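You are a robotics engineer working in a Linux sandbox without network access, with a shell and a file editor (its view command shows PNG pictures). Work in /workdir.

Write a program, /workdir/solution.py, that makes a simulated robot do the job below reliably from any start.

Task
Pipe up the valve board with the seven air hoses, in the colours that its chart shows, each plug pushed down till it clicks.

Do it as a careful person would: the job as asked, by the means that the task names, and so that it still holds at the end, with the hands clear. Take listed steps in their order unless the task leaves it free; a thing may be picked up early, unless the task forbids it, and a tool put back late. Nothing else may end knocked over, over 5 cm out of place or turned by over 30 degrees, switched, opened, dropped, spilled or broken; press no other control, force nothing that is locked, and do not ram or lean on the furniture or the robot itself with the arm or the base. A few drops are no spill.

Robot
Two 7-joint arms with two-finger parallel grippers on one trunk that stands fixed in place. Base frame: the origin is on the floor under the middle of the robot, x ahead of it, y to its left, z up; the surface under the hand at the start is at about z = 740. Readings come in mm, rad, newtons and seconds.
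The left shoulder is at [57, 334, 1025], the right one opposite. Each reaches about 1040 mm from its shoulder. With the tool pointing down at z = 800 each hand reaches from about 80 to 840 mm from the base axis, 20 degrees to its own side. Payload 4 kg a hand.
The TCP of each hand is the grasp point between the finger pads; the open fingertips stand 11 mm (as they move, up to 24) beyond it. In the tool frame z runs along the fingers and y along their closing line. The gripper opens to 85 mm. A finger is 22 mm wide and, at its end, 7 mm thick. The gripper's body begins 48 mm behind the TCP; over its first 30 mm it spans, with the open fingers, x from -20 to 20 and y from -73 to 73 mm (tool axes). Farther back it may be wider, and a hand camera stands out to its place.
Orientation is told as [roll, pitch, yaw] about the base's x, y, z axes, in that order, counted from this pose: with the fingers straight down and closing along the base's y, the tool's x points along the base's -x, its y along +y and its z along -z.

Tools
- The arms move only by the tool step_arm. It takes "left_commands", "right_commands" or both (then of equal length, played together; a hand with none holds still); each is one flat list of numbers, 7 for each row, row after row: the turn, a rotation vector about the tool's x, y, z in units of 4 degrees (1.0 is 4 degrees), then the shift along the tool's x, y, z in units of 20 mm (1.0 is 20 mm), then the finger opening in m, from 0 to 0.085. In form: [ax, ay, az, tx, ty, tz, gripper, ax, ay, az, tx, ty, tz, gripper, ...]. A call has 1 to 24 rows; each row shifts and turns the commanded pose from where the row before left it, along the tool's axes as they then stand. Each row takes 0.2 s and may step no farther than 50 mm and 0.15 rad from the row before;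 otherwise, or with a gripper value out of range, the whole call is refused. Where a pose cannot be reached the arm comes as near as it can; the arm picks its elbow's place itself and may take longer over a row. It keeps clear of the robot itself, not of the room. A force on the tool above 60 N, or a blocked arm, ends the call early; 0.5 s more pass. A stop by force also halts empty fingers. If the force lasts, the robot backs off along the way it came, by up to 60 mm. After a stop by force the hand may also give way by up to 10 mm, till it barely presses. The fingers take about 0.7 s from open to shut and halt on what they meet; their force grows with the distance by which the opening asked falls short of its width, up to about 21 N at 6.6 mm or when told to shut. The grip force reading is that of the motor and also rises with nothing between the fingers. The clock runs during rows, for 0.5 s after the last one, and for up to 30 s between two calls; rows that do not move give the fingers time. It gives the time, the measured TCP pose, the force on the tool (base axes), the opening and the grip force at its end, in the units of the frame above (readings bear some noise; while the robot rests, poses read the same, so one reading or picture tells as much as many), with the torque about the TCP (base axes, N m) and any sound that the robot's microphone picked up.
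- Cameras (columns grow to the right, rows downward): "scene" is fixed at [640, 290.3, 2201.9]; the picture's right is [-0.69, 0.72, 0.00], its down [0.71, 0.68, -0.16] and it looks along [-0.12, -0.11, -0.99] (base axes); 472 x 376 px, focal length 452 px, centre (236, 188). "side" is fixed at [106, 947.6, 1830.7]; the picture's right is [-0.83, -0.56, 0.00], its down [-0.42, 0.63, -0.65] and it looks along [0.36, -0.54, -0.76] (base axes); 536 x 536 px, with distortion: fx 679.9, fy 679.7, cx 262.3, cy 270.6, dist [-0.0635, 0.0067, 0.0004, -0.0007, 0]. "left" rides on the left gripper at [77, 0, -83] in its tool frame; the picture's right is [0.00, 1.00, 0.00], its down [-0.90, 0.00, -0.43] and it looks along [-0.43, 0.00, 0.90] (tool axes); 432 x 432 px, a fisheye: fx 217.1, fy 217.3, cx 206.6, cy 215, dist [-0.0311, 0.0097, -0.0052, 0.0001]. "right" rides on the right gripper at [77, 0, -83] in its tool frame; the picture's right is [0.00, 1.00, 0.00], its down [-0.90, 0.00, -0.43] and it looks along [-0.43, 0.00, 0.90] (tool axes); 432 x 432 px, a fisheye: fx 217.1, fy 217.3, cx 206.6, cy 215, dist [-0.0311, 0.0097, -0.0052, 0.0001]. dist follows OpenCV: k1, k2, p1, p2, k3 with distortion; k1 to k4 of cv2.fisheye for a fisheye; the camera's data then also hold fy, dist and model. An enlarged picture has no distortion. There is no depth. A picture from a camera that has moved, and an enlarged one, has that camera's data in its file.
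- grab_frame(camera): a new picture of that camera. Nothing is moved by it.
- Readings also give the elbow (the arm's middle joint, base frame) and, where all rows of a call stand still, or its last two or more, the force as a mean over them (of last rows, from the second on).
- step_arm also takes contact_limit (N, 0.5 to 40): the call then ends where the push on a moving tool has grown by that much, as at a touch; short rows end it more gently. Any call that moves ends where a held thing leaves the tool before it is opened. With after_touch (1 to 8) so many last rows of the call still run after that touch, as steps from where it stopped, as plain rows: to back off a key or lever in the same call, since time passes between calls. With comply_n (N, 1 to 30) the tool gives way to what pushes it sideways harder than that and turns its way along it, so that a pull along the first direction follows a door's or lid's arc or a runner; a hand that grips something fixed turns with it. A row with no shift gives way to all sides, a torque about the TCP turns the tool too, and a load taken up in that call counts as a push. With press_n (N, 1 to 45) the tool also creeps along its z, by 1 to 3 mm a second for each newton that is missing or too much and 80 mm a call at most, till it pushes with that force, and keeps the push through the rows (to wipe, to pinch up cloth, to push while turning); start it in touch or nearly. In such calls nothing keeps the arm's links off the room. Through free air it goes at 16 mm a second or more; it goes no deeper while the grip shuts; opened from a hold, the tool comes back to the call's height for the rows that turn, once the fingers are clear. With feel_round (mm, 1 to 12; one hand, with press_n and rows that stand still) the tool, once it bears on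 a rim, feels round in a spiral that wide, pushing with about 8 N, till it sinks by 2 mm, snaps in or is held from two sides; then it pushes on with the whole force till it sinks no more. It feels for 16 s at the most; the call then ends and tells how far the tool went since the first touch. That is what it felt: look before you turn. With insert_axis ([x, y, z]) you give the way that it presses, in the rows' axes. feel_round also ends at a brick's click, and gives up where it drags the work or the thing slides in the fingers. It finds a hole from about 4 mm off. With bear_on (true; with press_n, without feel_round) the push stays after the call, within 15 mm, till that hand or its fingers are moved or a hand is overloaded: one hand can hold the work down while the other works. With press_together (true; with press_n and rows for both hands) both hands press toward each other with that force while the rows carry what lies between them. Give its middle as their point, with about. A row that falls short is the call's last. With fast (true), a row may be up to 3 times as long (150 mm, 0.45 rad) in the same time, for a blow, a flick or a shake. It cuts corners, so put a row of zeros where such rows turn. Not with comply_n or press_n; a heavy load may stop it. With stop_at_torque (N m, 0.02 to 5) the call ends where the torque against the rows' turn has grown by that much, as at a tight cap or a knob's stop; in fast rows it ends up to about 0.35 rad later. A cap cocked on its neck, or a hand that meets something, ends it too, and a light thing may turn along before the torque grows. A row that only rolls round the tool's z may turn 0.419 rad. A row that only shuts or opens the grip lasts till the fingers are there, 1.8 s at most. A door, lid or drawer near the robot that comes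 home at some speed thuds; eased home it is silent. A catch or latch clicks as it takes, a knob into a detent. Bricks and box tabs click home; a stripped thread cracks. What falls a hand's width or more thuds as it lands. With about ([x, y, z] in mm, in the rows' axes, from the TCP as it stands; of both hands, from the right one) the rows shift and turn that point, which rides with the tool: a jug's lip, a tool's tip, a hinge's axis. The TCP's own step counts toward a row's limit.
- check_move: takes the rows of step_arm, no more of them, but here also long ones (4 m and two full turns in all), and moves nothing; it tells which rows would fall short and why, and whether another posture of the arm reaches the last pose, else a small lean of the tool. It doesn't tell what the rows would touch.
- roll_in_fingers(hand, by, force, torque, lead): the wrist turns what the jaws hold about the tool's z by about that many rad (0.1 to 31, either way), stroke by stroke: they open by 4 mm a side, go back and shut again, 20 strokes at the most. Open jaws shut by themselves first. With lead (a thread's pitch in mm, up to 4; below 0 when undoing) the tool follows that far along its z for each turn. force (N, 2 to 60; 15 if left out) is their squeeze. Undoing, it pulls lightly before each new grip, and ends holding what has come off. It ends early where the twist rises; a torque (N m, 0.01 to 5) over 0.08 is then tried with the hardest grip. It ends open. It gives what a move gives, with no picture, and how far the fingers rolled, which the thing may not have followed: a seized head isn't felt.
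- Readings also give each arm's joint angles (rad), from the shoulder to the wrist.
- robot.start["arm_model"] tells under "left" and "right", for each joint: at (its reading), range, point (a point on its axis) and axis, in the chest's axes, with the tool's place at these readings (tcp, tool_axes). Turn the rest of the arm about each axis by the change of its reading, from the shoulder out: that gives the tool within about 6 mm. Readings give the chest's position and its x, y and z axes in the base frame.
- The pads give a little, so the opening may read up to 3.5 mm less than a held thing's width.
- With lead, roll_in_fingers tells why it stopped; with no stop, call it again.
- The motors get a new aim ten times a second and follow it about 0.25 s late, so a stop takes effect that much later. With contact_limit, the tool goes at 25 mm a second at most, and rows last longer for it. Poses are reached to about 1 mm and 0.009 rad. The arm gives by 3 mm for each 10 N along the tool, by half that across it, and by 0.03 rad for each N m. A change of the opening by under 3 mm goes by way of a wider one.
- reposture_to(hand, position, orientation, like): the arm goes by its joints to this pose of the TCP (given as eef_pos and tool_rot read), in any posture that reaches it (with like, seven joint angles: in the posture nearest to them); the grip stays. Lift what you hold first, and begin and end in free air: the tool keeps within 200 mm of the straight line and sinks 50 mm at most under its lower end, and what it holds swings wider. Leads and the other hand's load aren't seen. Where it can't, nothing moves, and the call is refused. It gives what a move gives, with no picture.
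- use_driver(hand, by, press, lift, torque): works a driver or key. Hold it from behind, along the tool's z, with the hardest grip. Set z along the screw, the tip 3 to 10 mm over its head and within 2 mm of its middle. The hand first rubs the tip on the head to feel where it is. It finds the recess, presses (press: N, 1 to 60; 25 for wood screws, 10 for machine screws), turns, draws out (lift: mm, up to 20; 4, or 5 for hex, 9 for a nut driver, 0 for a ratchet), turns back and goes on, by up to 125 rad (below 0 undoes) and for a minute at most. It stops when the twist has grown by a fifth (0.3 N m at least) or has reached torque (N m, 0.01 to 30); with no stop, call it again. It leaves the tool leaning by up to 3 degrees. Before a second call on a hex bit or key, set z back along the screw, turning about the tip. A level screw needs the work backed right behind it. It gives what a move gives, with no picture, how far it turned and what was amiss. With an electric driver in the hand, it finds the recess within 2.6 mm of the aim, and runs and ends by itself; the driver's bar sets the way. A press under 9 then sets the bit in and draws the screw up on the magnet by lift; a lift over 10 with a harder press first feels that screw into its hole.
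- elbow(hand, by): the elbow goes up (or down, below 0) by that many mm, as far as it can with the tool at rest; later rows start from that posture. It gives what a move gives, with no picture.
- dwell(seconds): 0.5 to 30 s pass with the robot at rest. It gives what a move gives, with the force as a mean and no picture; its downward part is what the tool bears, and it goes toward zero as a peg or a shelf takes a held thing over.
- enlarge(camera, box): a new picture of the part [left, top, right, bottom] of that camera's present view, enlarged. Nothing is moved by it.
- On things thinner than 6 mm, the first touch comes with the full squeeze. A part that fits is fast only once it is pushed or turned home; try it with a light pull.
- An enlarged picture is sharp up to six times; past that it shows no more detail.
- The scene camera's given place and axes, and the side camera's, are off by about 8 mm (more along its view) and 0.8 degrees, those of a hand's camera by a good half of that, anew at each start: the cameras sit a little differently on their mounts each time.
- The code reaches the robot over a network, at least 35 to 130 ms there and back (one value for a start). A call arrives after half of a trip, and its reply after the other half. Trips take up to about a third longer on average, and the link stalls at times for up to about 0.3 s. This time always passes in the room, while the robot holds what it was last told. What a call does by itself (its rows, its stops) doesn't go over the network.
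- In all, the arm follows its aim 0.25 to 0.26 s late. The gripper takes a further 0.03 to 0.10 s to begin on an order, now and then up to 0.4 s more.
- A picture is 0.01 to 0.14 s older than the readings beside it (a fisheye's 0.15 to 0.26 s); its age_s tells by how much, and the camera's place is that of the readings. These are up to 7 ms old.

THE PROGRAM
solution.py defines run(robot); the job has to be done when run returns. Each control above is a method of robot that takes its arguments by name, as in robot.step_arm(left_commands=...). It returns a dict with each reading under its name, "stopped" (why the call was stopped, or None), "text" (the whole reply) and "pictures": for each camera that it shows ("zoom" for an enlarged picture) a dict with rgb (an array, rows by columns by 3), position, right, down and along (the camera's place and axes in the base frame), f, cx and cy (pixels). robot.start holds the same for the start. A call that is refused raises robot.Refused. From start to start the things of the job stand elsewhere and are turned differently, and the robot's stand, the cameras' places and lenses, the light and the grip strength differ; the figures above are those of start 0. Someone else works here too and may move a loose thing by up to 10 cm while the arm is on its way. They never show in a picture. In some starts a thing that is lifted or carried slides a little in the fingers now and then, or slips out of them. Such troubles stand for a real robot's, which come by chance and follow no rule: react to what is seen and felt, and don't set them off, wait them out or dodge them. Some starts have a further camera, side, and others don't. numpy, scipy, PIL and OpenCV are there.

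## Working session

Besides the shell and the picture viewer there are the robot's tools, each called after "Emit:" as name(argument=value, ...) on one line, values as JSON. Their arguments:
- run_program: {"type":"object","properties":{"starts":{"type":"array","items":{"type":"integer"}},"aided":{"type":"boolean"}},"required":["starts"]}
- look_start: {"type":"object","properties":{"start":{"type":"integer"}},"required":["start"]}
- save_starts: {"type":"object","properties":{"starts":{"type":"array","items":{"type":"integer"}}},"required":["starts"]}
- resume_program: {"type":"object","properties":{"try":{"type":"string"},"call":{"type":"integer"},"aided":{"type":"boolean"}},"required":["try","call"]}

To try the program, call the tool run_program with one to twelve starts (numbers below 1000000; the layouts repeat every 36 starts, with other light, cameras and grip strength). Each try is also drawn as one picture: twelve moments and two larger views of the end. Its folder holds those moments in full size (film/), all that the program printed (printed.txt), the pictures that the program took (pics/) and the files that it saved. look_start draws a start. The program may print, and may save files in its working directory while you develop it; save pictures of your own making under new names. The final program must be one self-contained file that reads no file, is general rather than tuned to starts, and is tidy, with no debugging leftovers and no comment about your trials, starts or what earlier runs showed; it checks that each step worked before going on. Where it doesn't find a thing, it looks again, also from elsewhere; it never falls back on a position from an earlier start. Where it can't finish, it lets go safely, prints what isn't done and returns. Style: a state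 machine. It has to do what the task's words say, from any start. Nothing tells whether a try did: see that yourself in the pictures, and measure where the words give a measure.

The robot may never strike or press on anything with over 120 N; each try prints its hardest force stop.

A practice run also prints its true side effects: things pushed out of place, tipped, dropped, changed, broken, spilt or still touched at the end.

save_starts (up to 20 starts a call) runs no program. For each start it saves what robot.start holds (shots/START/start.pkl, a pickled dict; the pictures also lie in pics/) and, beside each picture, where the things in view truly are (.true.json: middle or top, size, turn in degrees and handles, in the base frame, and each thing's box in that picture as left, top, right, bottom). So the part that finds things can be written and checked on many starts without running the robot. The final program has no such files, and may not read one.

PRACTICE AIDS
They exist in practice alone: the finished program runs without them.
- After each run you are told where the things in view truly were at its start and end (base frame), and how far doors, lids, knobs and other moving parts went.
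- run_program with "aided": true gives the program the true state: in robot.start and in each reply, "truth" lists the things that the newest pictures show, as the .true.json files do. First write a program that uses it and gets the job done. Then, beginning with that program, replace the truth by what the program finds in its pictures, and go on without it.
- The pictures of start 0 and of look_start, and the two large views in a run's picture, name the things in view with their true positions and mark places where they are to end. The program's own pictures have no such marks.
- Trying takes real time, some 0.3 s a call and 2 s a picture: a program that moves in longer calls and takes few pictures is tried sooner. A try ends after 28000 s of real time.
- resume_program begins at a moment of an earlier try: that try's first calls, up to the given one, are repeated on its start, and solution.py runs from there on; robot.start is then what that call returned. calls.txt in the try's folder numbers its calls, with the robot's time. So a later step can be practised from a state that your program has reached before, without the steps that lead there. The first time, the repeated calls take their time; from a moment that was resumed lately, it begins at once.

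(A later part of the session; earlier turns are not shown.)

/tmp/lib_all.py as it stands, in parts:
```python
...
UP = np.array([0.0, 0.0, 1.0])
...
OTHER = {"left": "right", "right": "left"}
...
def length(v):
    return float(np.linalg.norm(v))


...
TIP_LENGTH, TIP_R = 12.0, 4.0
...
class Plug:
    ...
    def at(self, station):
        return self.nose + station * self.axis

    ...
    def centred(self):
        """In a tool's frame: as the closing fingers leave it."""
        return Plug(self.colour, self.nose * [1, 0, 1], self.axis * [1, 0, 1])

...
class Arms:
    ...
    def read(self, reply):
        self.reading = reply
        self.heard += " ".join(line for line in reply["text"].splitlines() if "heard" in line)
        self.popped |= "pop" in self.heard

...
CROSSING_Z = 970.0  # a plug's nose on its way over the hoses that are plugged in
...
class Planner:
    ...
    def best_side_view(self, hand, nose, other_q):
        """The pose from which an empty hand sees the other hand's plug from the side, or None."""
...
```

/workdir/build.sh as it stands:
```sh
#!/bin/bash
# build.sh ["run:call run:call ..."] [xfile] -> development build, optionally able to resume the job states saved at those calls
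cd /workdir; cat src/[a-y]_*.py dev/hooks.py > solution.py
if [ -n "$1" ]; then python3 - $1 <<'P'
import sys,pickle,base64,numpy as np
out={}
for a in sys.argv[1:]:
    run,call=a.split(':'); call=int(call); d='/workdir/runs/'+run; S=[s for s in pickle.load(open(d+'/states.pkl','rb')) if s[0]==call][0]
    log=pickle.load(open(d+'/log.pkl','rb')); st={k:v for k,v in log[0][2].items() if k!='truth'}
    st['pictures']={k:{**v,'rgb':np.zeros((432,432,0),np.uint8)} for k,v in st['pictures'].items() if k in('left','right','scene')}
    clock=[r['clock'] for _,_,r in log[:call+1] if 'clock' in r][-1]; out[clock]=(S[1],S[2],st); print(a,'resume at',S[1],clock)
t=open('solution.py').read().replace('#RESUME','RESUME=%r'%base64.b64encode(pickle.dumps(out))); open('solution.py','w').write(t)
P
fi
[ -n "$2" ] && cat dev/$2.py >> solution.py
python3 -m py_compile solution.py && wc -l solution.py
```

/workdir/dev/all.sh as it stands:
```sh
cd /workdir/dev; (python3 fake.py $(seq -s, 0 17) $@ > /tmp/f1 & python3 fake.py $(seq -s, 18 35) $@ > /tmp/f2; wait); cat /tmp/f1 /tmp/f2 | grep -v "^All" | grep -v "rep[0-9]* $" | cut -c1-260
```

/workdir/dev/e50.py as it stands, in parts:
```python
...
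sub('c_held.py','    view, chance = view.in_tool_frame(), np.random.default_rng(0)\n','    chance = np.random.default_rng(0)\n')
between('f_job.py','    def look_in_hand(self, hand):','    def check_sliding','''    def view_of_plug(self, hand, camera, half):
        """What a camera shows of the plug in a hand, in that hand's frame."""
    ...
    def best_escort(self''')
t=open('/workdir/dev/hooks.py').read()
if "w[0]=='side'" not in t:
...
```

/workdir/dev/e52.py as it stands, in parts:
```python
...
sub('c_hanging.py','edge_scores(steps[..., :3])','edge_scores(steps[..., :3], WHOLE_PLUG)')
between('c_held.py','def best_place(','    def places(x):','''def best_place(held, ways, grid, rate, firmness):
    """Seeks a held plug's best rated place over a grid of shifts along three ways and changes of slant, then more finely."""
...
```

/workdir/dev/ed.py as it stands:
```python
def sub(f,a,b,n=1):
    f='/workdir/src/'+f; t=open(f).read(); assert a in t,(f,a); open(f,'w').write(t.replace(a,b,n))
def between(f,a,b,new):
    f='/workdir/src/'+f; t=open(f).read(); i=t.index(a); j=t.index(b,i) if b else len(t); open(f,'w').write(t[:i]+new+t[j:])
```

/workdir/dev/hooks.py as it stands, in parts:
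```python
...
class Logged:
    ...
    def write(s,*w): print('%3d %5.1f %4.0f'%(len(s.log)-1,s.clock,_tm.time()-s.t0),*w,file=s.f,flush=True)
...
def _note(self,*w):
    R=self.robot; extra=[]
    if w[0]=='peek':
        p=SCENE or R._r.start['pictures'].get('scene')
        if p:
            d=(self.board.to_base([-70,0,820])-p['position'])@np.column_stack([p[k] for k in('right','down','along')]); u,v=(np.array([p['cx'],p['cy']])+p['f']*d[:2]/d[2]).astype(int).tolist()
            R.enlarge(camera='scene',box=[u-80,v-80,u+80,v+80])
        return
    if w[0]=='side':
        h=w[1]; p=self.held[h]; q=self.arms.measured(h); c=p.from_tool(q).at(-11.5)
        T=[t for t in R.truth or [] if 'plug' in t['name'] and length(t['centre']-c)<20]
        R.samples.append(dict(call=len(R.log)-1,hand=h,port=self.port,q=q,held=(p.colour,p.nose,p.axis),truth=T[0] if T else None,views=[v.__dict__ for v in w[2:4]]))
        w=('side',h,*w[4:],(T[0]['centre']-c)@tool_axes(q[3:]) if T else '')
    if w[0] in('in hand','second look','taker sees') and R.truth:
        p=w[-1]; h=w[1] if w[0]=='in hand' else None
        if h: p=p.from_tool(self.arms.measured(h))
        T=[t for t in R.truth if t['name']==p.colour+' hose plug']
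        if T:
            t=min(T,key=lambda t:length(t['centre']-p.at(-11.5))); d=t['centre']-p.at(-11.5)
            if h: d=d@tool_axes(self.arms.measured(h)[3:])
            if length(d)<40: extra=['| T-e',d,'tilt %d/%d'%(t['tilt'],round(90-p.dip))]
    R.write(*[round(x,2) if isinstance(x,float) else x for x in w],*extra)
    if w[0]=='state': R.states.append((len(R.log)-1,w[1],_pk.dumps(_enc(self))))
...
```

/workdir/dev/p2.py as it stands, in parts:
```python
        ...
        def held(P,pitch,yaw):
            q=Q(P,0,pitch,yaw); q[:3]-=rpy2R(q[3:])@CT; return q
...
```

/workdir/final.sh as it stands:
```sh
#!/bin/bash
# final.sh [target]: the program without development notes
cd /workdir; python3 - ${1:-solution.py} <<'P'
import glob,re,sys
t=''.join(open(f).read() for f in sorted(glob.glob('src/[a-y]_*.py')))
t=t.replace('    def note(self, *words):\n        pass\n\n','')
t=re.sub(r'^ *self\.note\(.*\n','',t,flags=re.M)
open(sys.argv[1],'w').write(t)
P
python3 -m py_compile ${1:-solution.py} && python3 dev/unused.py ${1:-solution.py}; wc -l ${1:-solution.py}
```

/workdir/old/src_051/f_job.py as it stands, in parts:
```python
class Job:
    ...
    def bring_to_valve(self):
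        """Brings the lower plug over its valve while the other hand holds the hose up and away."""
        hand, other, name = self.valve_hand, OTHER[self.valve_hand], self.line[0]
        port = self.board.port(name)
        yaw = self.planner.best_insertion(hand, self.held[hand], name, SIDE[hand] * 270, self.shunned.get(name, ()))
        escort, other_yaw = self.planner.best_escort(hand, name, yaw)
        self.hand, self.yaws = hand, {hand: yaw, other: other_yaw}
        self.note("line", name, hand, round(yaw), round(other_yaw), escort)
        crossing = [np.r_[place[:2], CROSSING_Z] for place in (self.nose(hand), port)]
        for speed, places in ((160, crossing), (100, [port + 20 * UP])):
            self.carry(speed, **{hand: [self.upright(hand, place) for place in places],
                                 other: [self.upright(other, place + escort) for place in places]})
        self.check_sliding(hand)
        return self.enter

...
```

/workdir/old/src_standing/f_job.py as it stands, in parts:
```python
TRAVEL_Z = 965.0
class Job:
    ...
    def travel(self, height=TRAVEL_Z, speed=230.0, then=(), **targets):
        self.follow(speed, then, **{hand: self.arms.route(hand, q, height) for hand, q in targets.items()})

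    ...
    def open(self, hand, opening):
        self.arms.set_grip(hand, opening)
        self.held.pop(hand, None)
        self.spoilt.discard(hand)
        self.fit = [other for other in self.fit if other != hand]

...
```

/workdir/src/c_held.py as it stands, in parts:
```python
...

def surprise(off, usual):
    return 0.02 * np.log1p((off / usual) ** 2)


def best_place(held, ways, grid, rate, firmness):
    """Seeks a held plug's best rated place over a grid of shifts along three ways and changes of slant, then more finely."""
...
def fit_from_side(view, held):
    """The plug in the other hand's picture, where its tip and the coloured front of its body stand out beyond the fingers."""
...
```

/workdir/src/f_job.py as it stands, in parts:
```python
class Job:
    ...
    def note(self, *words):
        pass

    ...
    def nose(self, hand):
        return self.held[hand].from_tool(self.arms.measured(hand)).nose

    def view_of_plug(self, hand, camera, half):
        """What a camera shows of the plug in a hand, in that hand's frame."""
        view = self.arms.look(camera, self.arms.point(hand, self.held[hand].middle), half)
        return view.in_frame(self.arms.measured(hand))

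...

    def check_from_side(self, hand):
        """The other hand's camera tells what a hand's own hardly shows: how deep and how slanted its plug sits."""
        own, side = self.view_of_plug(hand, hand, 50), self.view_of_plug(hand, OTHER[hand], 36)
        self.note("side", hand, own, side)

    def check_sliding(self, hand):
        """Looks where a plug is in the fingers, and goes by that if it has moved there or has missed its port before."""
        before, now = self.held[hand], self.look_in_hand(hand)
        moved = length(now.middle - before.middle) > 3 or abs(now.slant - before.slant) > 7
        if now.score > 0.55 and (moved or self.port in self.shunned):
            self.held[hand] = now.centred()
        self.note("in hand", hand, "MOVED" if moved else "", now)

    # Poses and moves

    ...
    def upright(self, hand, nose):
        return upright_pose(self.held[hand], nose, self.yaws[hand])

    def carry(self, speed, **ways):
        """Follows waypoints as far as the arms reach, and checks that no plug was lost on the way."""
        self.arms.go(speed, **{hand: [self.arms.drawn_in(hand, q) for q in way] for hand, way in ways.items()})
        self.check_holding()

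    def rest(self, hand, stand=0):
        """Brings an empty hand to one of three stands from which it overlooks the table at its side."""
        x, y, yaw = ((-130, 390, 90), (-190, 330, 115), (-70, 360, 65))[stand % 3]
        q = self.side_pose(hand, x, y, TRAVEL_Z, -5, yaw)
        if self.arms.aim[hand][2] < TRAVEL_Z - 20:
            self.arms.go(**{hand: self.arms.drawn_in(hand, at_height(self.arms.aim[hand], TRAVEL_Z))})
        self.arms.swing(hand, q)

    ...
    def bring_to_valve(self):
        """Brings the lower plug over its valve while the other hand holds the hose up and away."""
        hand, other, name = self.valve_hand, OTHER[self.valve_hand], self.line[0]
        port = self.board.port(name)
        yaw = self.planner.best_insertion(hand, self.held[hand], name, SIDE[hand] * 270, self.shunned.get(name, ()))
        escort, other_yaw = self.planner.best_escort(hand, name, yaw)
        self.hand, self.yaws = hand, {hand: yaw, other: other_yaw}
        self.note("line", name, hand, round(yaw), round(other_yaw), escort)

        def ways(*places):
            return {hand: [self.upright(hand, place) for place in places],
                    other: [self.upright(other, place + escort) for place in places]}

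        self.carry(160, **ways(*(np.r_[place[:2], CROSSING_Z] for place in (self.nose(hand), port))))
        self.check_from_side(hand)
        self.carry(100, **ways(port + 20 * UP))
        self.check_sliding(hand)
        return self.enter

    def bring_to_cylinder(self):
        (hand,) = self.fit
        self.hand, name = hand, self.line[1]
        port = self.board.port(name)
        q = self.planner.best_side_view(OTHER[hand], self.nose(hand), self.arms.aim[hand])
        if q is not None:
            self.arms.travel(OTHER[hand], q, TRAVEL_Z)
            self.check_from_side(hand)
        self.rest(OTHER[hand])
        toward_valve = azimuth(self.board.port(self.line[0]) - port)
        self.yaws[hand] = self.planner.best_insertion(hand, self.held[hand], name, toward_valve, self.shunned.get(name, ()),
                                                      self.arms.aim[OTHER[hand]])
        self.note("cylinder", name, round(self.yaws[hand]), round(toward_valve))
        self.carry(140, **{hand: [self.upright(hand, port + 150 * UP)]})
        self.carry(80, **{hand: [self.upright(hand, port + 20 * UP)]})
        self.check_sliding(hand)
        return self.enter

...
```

```bash
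cd /workdir && ./py dev/s2.py 2>&1 | tail -44
```

```text
111 RAM OUT    side [ 0.2 -0.5]  +0 0.60 own [-0.2  0.1]  +0 0.72/0.73 | hole +0.0 T-side [-0.7  0.7]
111 RAM BACK   side [-0.2 -0.4]  +2 0.53 own [-0.2 -0.2]  +2 0.70/0.70 | hole -0.2 T-side [-0.2  0.7]
111 SLIDE BACK side [ 0.2 -0.5]  +0 0.55 own [0.4 0.2]  -0 0.68/0.68 | hole +2.2 
111 SLIDE OUT  side [ 0.3 -0.5]  -1 0.55 own [-0.3 -0. ]  +1 0.71/0.71 | hole -0.4 T-side [0.1 0.4]
111 CLAMP OUT  side [ 0.1 -0.5]  -1 0.72 own [-0.7 -0.1]  +1 0.76/0.76 | hole +1.4 T-side [-0.   0.2]
111 AIR        side [ 0.3 -0.7]  -0 0.79 own [ 0.2 -0. ]  -0 0.74/0.75 | hole +0.0 T-side [ 0.5 -0.1]
111 CLAMP BACK side [-0.4 -0.5]  +1 0.63 own [-0.6 -0. ]  +0 0.69/0.68 | hole -0.7 
112 RAM OUT    side [ 0.3 -1. ]  +1 0.69 own [-0.2 -0.1]  +2 0.74/0.76 | hole +0.2 T-side [0.3 0.3]
112 RAM BACK   side [ 0.8 -0.4]  +0 0.56 own [0.3 0.1]  +1 0.67/0.67 | hole +0.1 
112 SLIDE BACK side [ 2.4 -0.4]  -2 0.60 own [ 2.4 -0.2]  -2 0.69/0.69 | hole +2.5 
112 SLIDE OUT  side [ 0.8 -0.2]  -2 0.66 own [0.4 0.4]  -2 0.75/0.75 | hole -0.8 T-side [-0.2 -0.1]
112 CLAMP OUT  side [ 1.9 -1.1]  -0 0.76 own [ 0.8 -0.3]  +0 0.73/0.75 | hole +0.8 T-side [0.2 0.5]
112 AIR        side [ 0.6 -0.3]  -2 0.74 own [0.2 0.1]  -1 0.76/0.76 | hole +1.0 T-side [ 0.5 -0.4]
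112 CLAMP BACK side [ 0.6 -0.9]  +3 0.60 own [-0.8 -1.4]  +7 0.69/0.70 | hole +0.2 T-side [-0.5  0.5]
114 RAM OUT    side [ 0.1 -0.4]  -0 0.65 own [-0.5 -0.2]  +1 0.73/0.73 | hole +0.2 T-side [-0.6 -0. ]
114 RAM BACK   side [ 0.7 -1.5]  +0 0.52 own [ 0.5 -0.7]  +1 0.71/0.72 | hole +0.9 T-side [-0.4  1.1]
114 SLIDE BACK side [ 0.5 -0.6]  +1 0.43 own [ 0.9 -0.3]  +0 0.66/0.67 | hole +0.4 
114 SLIDE OUT  side [ 1.  -0.3]  -1 0.82 own [0.3 0. ]  -0 0.74/0.74 | hole +0.2 T-side [0.  0.2]
114 CLAMP OUT  side [ 1.8 -0.1]  -4 0.73 own [ 0.5 -0.1]  -0 0.78/0.78 | hole +2.2 T-side [-0.3 -0.4]
114 AIR        side [ 0.3 -0.5]  -0 0.80 own [-0.5 -0.1]  +2 0.79/0.79 | hole +0.2 T-side [0.2 0.5]
114 CLAMP BACK side [ 1.  -0.6]  +0 0.70 own [ 1.1 -0.3]  -0 0.69/0.70 | hole +4.0 
116 RAM OUT    side [ 1.  -0.4]  +1 0.70 own [-0.5 -0.4]  +3 0.75/0.75 | hole +0.7 T-side [-0.1  0.5]
116 RAM BACK   side [ 0.1 -0.6]  +2 0.56 own [ 0.1 -0.1]  +1 0.69/0.70 | hole +0.3 
116 SLIDE BACK side [ 0.2 -0.2]  +1 0.60 own [-0.3 -0. ]  +2 0.68/0.68 | hole -0.2 
116 SLIDE OUT  side [ 1.2 -0.8]  +1 0.68 own [ 0.9 -0.5]  +1 0.74/0.76 | hole +1.3 T-side [-0.4  0.2]
116 CLAMP OUT  side [ 0.3 -0.8]  +0 0.77 own [ 0. -0.]  +0 0.71/0.72 | hole +1.5 T-side [0.1 0.7]
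116 AIR        side [-0.2 -0.7]  +4 0.82 own [-0.6 -0.6]  +4 0.77/0.77 | hole +0.3 T-side [-0.7 -0.3]
116 CLAMP BACK side [ 0.4 -1.1]  +2 0.65 own [ 0.3 -0.2]  +1 0.74/0.76 | hole +0.9 T-side [0.1 0.4]
79 RAM OUT    side [ 0.5 -0.7]  -1 0.63 own [-0.3  0.2]  -0 0.75/0.75 | hole +0.5 T-side [-0. -0.]
79 RAM BACK   side [0.7 0.2]  +1 0.66 own [ 0.5 -0. ]  +1 0.67/0.68 | hole +2.9 
79 SLIDE BACK side [ 0.3 -0.9]  -0 0.58 own [0.5 0.1]  -1 0.70/0.70 | hole +0.6 
79 SLIDE OUT  side [ 0.6 -1.2]  +1 0.73 own [ 0.3 -0.3]  +1 0.77/0.79 | hole +3.8 T-side [-0.   0.8]
79 CLAMP OUT  side [ 1.1 -0.3]  -1 0.63 own [-0.1  0. ]  +0 0.75/0.76 | hole -1.6 T-side [-0.2  0.2]
79 AIR        side [ 0.6 -0.8]  +1 0.84 own [-0.3 -0.4]  +3 0.77/0.78 | hole +0.8 T-side [-0.2  0.2]
79 CLAMP BACK side [ 0.9 -0.5]  +2 0.69 own [ 1.  -0.4]  +2 0.65/0.68 | hole +0.7 T-side [-0.8  0.2]
98 RAM OUT    side [ 0.7 -0.9]  +0 0.63 own [ 0.2 -0.3]  +1 0.74/0.76 | hole -0.5 T-side [-0.6  0.2]
98 RAM BACK   side [-0.4  0.1]  +3 0.57 own [-0.1 -0.1]  +1 0.71/0.71 | hole +2.0 T-side [-0.3  0.2]
98 SLIDE BACK side [-0.3 -0.6]  +0 0.53 own [-0.2  0.1]  +0 0.69/0.69 | hole +2.7 
98 SLIDE OUT  side [ 1.  -2.1]  -0 0.84 own [ 0.8 -1.3]  +0 0.75/0.76 | hole +2.9 T-side [0.2 0.5]
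98 CLAMP OUT  side [ 0.  -0.5]  -0 0.72 own [-0.5  0.1]  -0 0.75/0.74 | hole +0.0 T-side [-0.1  0.5]
98 AIR        side [ 1.6 -1.4]  +3 0.79 own [ 1.2 -1.2]  +3 0.78/0.78 | hole +0.4 T-side [-0.7  0. ]
98 CLAMP BACK side [ 0.8 -0.4]  +1 0.66 own [ 0.6 -0.1]  +1 0.67/0.68 | hole -0.0 
0.9187748432159424 sd none/side/own/own0 1.2234386218538835 [np.float64(1.248118279544412), np.float64(1.1268304550496588), np.float64(1.1724184538522031)] [np.float64(0.23934613531219776), np.float64(0.6307806808076398), np.float64(0.9587499791719981)]
```

```bash
cd /workdir && cat dev/q2.py; ./py - <<'E'
import glob,re,numpy as np
rows=[]
for f in sorted(glob.glob('runs/0[3-5]*/notes.txt')):
    if not re.search(r'runs/(033|038|040|059)',f): continue
    L=open(f).read().splitlines()
    for i,l in enumerate(L):
        m=re.search(r'^ *\d+ +([\d.]+) +\d+ entered (.*?) \[([^\]]*)\] \[([^\]]*)\] (\w+)',l)
        if not m: continue
        off=np.array(m[3].split(),float); F=np.array(m[4].split(),float); t0=float(m[1]); felt=None; res=None
        for l2 in L[i+1:i+14]:
            m2=re.search(r'^ *\d+ +([\d.]+) +\d+ felt .*? \[([^\]]*)\]',l2)
            if m2 and felt is None: felt=(float(m2[1])-t0,np.array(m2[2].split(),float))
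            if ' entered ' in l2: res='again'; break
            if 'TROUBLE' in l2: res='trouble'; break
            if 'state release' in l2: res='ok'; break
        rows.append((f[5:17],m[2],off,F,felt,res))
print(len(rows))
for lo,hi in ((0,5),(5,8),(8,8.5),(8.5,9),(9,9.5),(9.5,10),(10,11),(11,12),(12,13),(13,20)):
    R=[r for r in rows if lo<=r[2][2]<hi]
    if not R: continue
    fe=[r[4] for r in R if r[4]]
    print(lo,hi,len(R),'ok',sum(r[5]=='ok' for r in R),'again',sum(r[5]=='again' for r in R),'trouble',sum(r[5]=='trouble' for r in R),'long feel',sum(f[0]>12 for f in fe),'of',len(fe),'med sink %.1f'%np.median([r[2][2]-r[4][1][2] for r in R if r[4]] or [0]),'med lateral %.1f'%np.median([np.hypot(*(r[4][1]-r[2])[:2]) for r in R if r[4]] or [0]))
for r in rows:
    if r[5]!='ok': print(r)
E
```

```text
import glob,re,numpy as np
rows=[]
for f in sorted(glob.glob('/workdir/runs/03[38]_*/notes.txt')+glob.glob('/workdir/runs/040_*/notes.txt')):
    cur={}
    for l in open(f):
        m=re.match(r' *(\d+) +\S+ +\d+ (entered|felt|pushed) (.+?) (-?\d+ )?\[([^\]]*)\](.*)',l)
        if not m: continue
        v=np.array(m[5].split(),float); k=m[2]
        F=re.search(r'\[([^\]]*)\]',m[6]); F=np.array(F[1].split(),float) if F else None
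        if k=='entered': cur=dict(run=f.split('/')[-2],call=int(m[1]),port=m[3],e=v,eF=F,st='True' in m[6],n=cur.get('n',0)+1 if 'p' not in cur else 1); rows.append(cur)
        elif k=='felt': cur['f']=v
        elif 'p' not in cur: cur['p']=v; cur['snap']='snap' in m[6]; cur['pF']=F
import pickle; pickle.dump(rows,open('/tmp/ins.pkl','wb'))
def h(name,x): 
    if not len(x): return
    x=np.array(x); b=np.arange(np.floor(x.min()),x.max()+1,1); print(name,len(x),' '.join('%d:%d'%(a,c) for a,c in zip(b,np.histogram(x,np.r_[b,b[-1]+1])[0]) if c))
h('entered, not stopped',[r['e'][2] for r in rows if not r['st']])
h('entered, stopped',[r['e'][2] for r in rows if r['st']])
h('felt z',[r['f'][2] for r in rows if 'f' in r])
h('felt drop',[r['e'][2]-r['f'][2] for r in rows if 'f' in r])
h('pushed z',[r['p'][2] for r in rows if 'p' in r])
for r in rows:
    if ('p' in r and not r['snap']) or r['n']>1: print(r['run'],r['call'],r['port'],r['n'],r['e'],r['eF'],r.get('f'),r.get('p'),r.get('snap'))
595
5 8 200 ok 200 again 0 trouble 0 long feel 0 of 0 med sink 0.0 med lateral 0.0
8 8.5 47 ok 47 again 0 trouble 0 long feel 18 of 45 med sink 3.9 med lateral 0.7
8.5 9 37 ok 36 again 0 trouble 0 long feel 18 of 37 med sink 4.6 med lateral 1.2
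9 9.5 35 ok 35 again 0 trouble 0 long feel 10 of 35 med sink 4.7 med lateral 0.9
9.5 10 49 ok 49 again 0 trouble 0 long feel 10 of 49 med sink 5.1 med lateral 0.9
10 11 130 ok 129 again 0 trouble 1 long feel 34 of 130 med sink 5.8 med lateral 0.9
11 12 75 ok 74 again 0 trouble 1 long feel 13 of 75 med sink 6.2 med lateral 1.1
12 13 14 ok 12 again 1 trouble 1 long feel 5 of 14 med sink 6.9 med lateral 1.6
13 20 8 ok 3 again 4 trouble 1 long feel 3 of 8 med sink 6.3 med lateral 5.0
('033_start56/', 'SLIDE BACK', array([-0.2,  0.8, 14.7]), array([-2. , -0.3,  1.1]), (4.2999999999999545, array([-2.8, -0.2,  8.8])), 'again')
('033_start56/', 'SLIDE BACK', array([-0.3,  0.2, 14.1]), array([-0.7, -0.4,  0.6]), (17.199999999999932, array([-7.9,  0.5,  5.9])), 'again')
('033_start56/', 'SLIDE BACK', array([ 0.4, -0.5, 13.7]), array([-0.8,  0.3, -0.3]), (6.699999999999932, array([ 5.5, -1.1,  1.7])), 'trouble')
('033_start56/', 'SLIDE BACK', array([-0.9, -1. , 12.8]), array([-0.1,  0.5,  0.4]), (6.2000000000000455, array([ 4.3, -1.6,  1. ])), 'trouble')
('033_start56/', 'SLIDE BACK', array([-0.4,  0.7, 16.5]), array([-0.2, -0.5,  0.7]), (7.5, array([-4.9, -2.8, 10.2])), 'again')
('033_start56/', 'SLIDE BACK', array([ 1.2,  0.3, 13.7]), array([0.8, 0.8, 0.7]), (17.200000000000045, array([8.6, 5.6, 9.1])), 'again')
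('033_start56/', 'SLIDE BACK', array([-0.3,  1.2, 11.6]), array([-1. ,  0.5,  0.1]), (4.7999999999999545, array([-7. ,  0.5,  3.6])), 'trouble')
('038_start85/', 'RAM OUT', array([ 1.5,  1.4, 12.9]), array([ 1.4, -0.4,  3. ]), (14.700000000000017, array([ 4.1, -7.4, 11.8])), 'again')
('038_start85/', '3A', array([-0.2, -0.6, 10.3]), array([ 0. ,  0.3, -1.4]), (7.0, array([-0.5, -1.1,  5.4])), 'trouble')
('040_start65/', '3B', array([ 0. , -0.1,  8.7]), array([0.5, 0.6, 0.1]), (17.40000000000009, array([-0.1,  1.5,  3.8])), None)
```

```bash
cd /workdir && cat > dev/e53.py <<'E'
from ed import *
between('f_job.py','    def check_from_side(self, hand):','    def check_sliding(self, hand):','''    def check_from_side(self, hand):
        """The empty hand looks from the side at what the holding hand's own camera hardly shows: how deep its plug sits."""
        before, q = self.held[hand], self.planner.best_side_view(OTHER[hand], self.nose(hand), self.arms.aim[hand])
        if q is None:
            return
        self.arms.travel(OTHER[hand], q, TRAVEL_Z)
        view = self.view_of_plug(hand, OTHER[hand], 36)
        now = fit_from_side(view, before)
        moved = length(now.at(TIP_LENGTH / 2) - before.at(TIP_LENGTH / 2)) > 2 or abs(now.slant - before.slant) > 7
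        self.note("side", hand, view, "MOVED" if moved else "", before, now)
        if now.score > 0.4 and moved:
            self.held[hand] = now.centred()

''')
between('f_job.py','''
        def ways(*places):''','''        self.check_sliding(hand)
        return self.enter

    def bring_to_cylinder''','''        crossing = [np.r_[place[:2], CROSSING_Z] for place in (self.nose(hand), port)]
        for speed, places in ((160, crossing), (100, [port + 20 * UP])):
            self.carry(speed, **{hand: [self.upright(hand, place) for place in places],
                                 other: [self.upright(other, place + escort) for place in places]})
''')
sub('f_job.py','''        q = self.planner.best_side_view(OTHER[hand], self.nose(hand), self.arms.aim[hand])
        if q is not None:
            self.arms.travel(OTHER[hand], q, TRAVEL_Z)
            self.check_from_side(hand)
        self.rest(OTHER[hand])
''','''        self.check_from_side(hand)
        self.rest(OTHER[hand])
''')
sub('c_held.py','''def surprise(off, usual):
    return 0.02 * np.log1p((off / usual) ** 2)


''','')
E
grep -n "surprise" src/*.py; 
```

```text
src/c_held.py:40:def surprise(off, usual):
```

```bash
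cd /workdir && ./py dev/e53.py && ./py - <<'E'
t=open('/workdir/dev/hooks.py').read()
t=t.replace("views=[v.__dict__ for v in w[2:4]]))","views=[w[2].__dict__]*2))").replace("w=('side',h,*w[4:],","w=('side',h,*w[3:],")
open('/workdir/dev/hooks.py','w').write(t)
E
./final.sh /tmp/fin.py && bash dev/all.sh; grep -n "bring_to_valve" -A18 src/f_job.py | sed -n 20,60p
```

```text
unused ['_', '__init__']
long lines []
1762 /tmp/fin.py
0 [696. 112.] t766 cpu4 rep52 1B bring_to_valve elbowwall 1; P bring_to_valve elbowwall 1
1 [752. 112.] t777 cpu4 rep52  locate_board lj3 78
3 [656. -88.] t769 cpu4 rep52  locate_board rj3 69
8 [596. -32.] t766 cpu4 rep52  locate_board rj3 71
16 [644. -88.] t767 cpu4 rep52  locate_board rj3 77
18 [700.  68.] t772 cpu4 rep53  locate_board lj3 81;  locate_board ldev 180
21 [656. -84.] t769 cpu4 rep52  locate_board rj3 74
32 [596.   8.] t768 cpu4 rep52  locate_board lj3 80
33 [604. -44.] t768 cpu4 rep52  locate_board rj3 77
--
448:    def bring_to_valve(self):
449-        """Brings the lower plug over its valve while the other hand holds the hose up and away."""
450-        hand, other, name = self.valve_hand, OTHER[self.valve_hand], self.line[0]
451-        port = self.board.port(name)
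452-        yaw = self.planner.best_insertion(hand, self.held[hand], name, SIDE[hand] * 270, self.shunned.get(name, ()))
453-        escort, other_yaw = self.planner.best_escort(hand, name, yaw)
454-        self.hand, self.yaws = hand, {hand: yaw, other: other_yaw}
455-        self.note("line", name, hand, round(yaw), round(other_yaw), escort)
456-        crossing = [np.r_[place[:2], CROSSING_Z] for place in (self.nose(hand), port)]
457-        for speed, places in ((160, crossing), (100, [port + 20 * UP])):
458-            self.carry(speed, **{hand: [self.upright(hand, place) for place in places],
459-                                 other: [self.upright(other, place + escort) for place in places]})
460-        self.check_sliding(hand)
461-        return self.enter
462-
463-    def bring_to_cylinder(self):
464-        (hand,) = self.fit
465-        self.hand, name = hand, self.line[1]
466-        port = self.board.port(name)
```

```bash
cd /workdir && ./build.sh
```

```text
1868 solution.py
```

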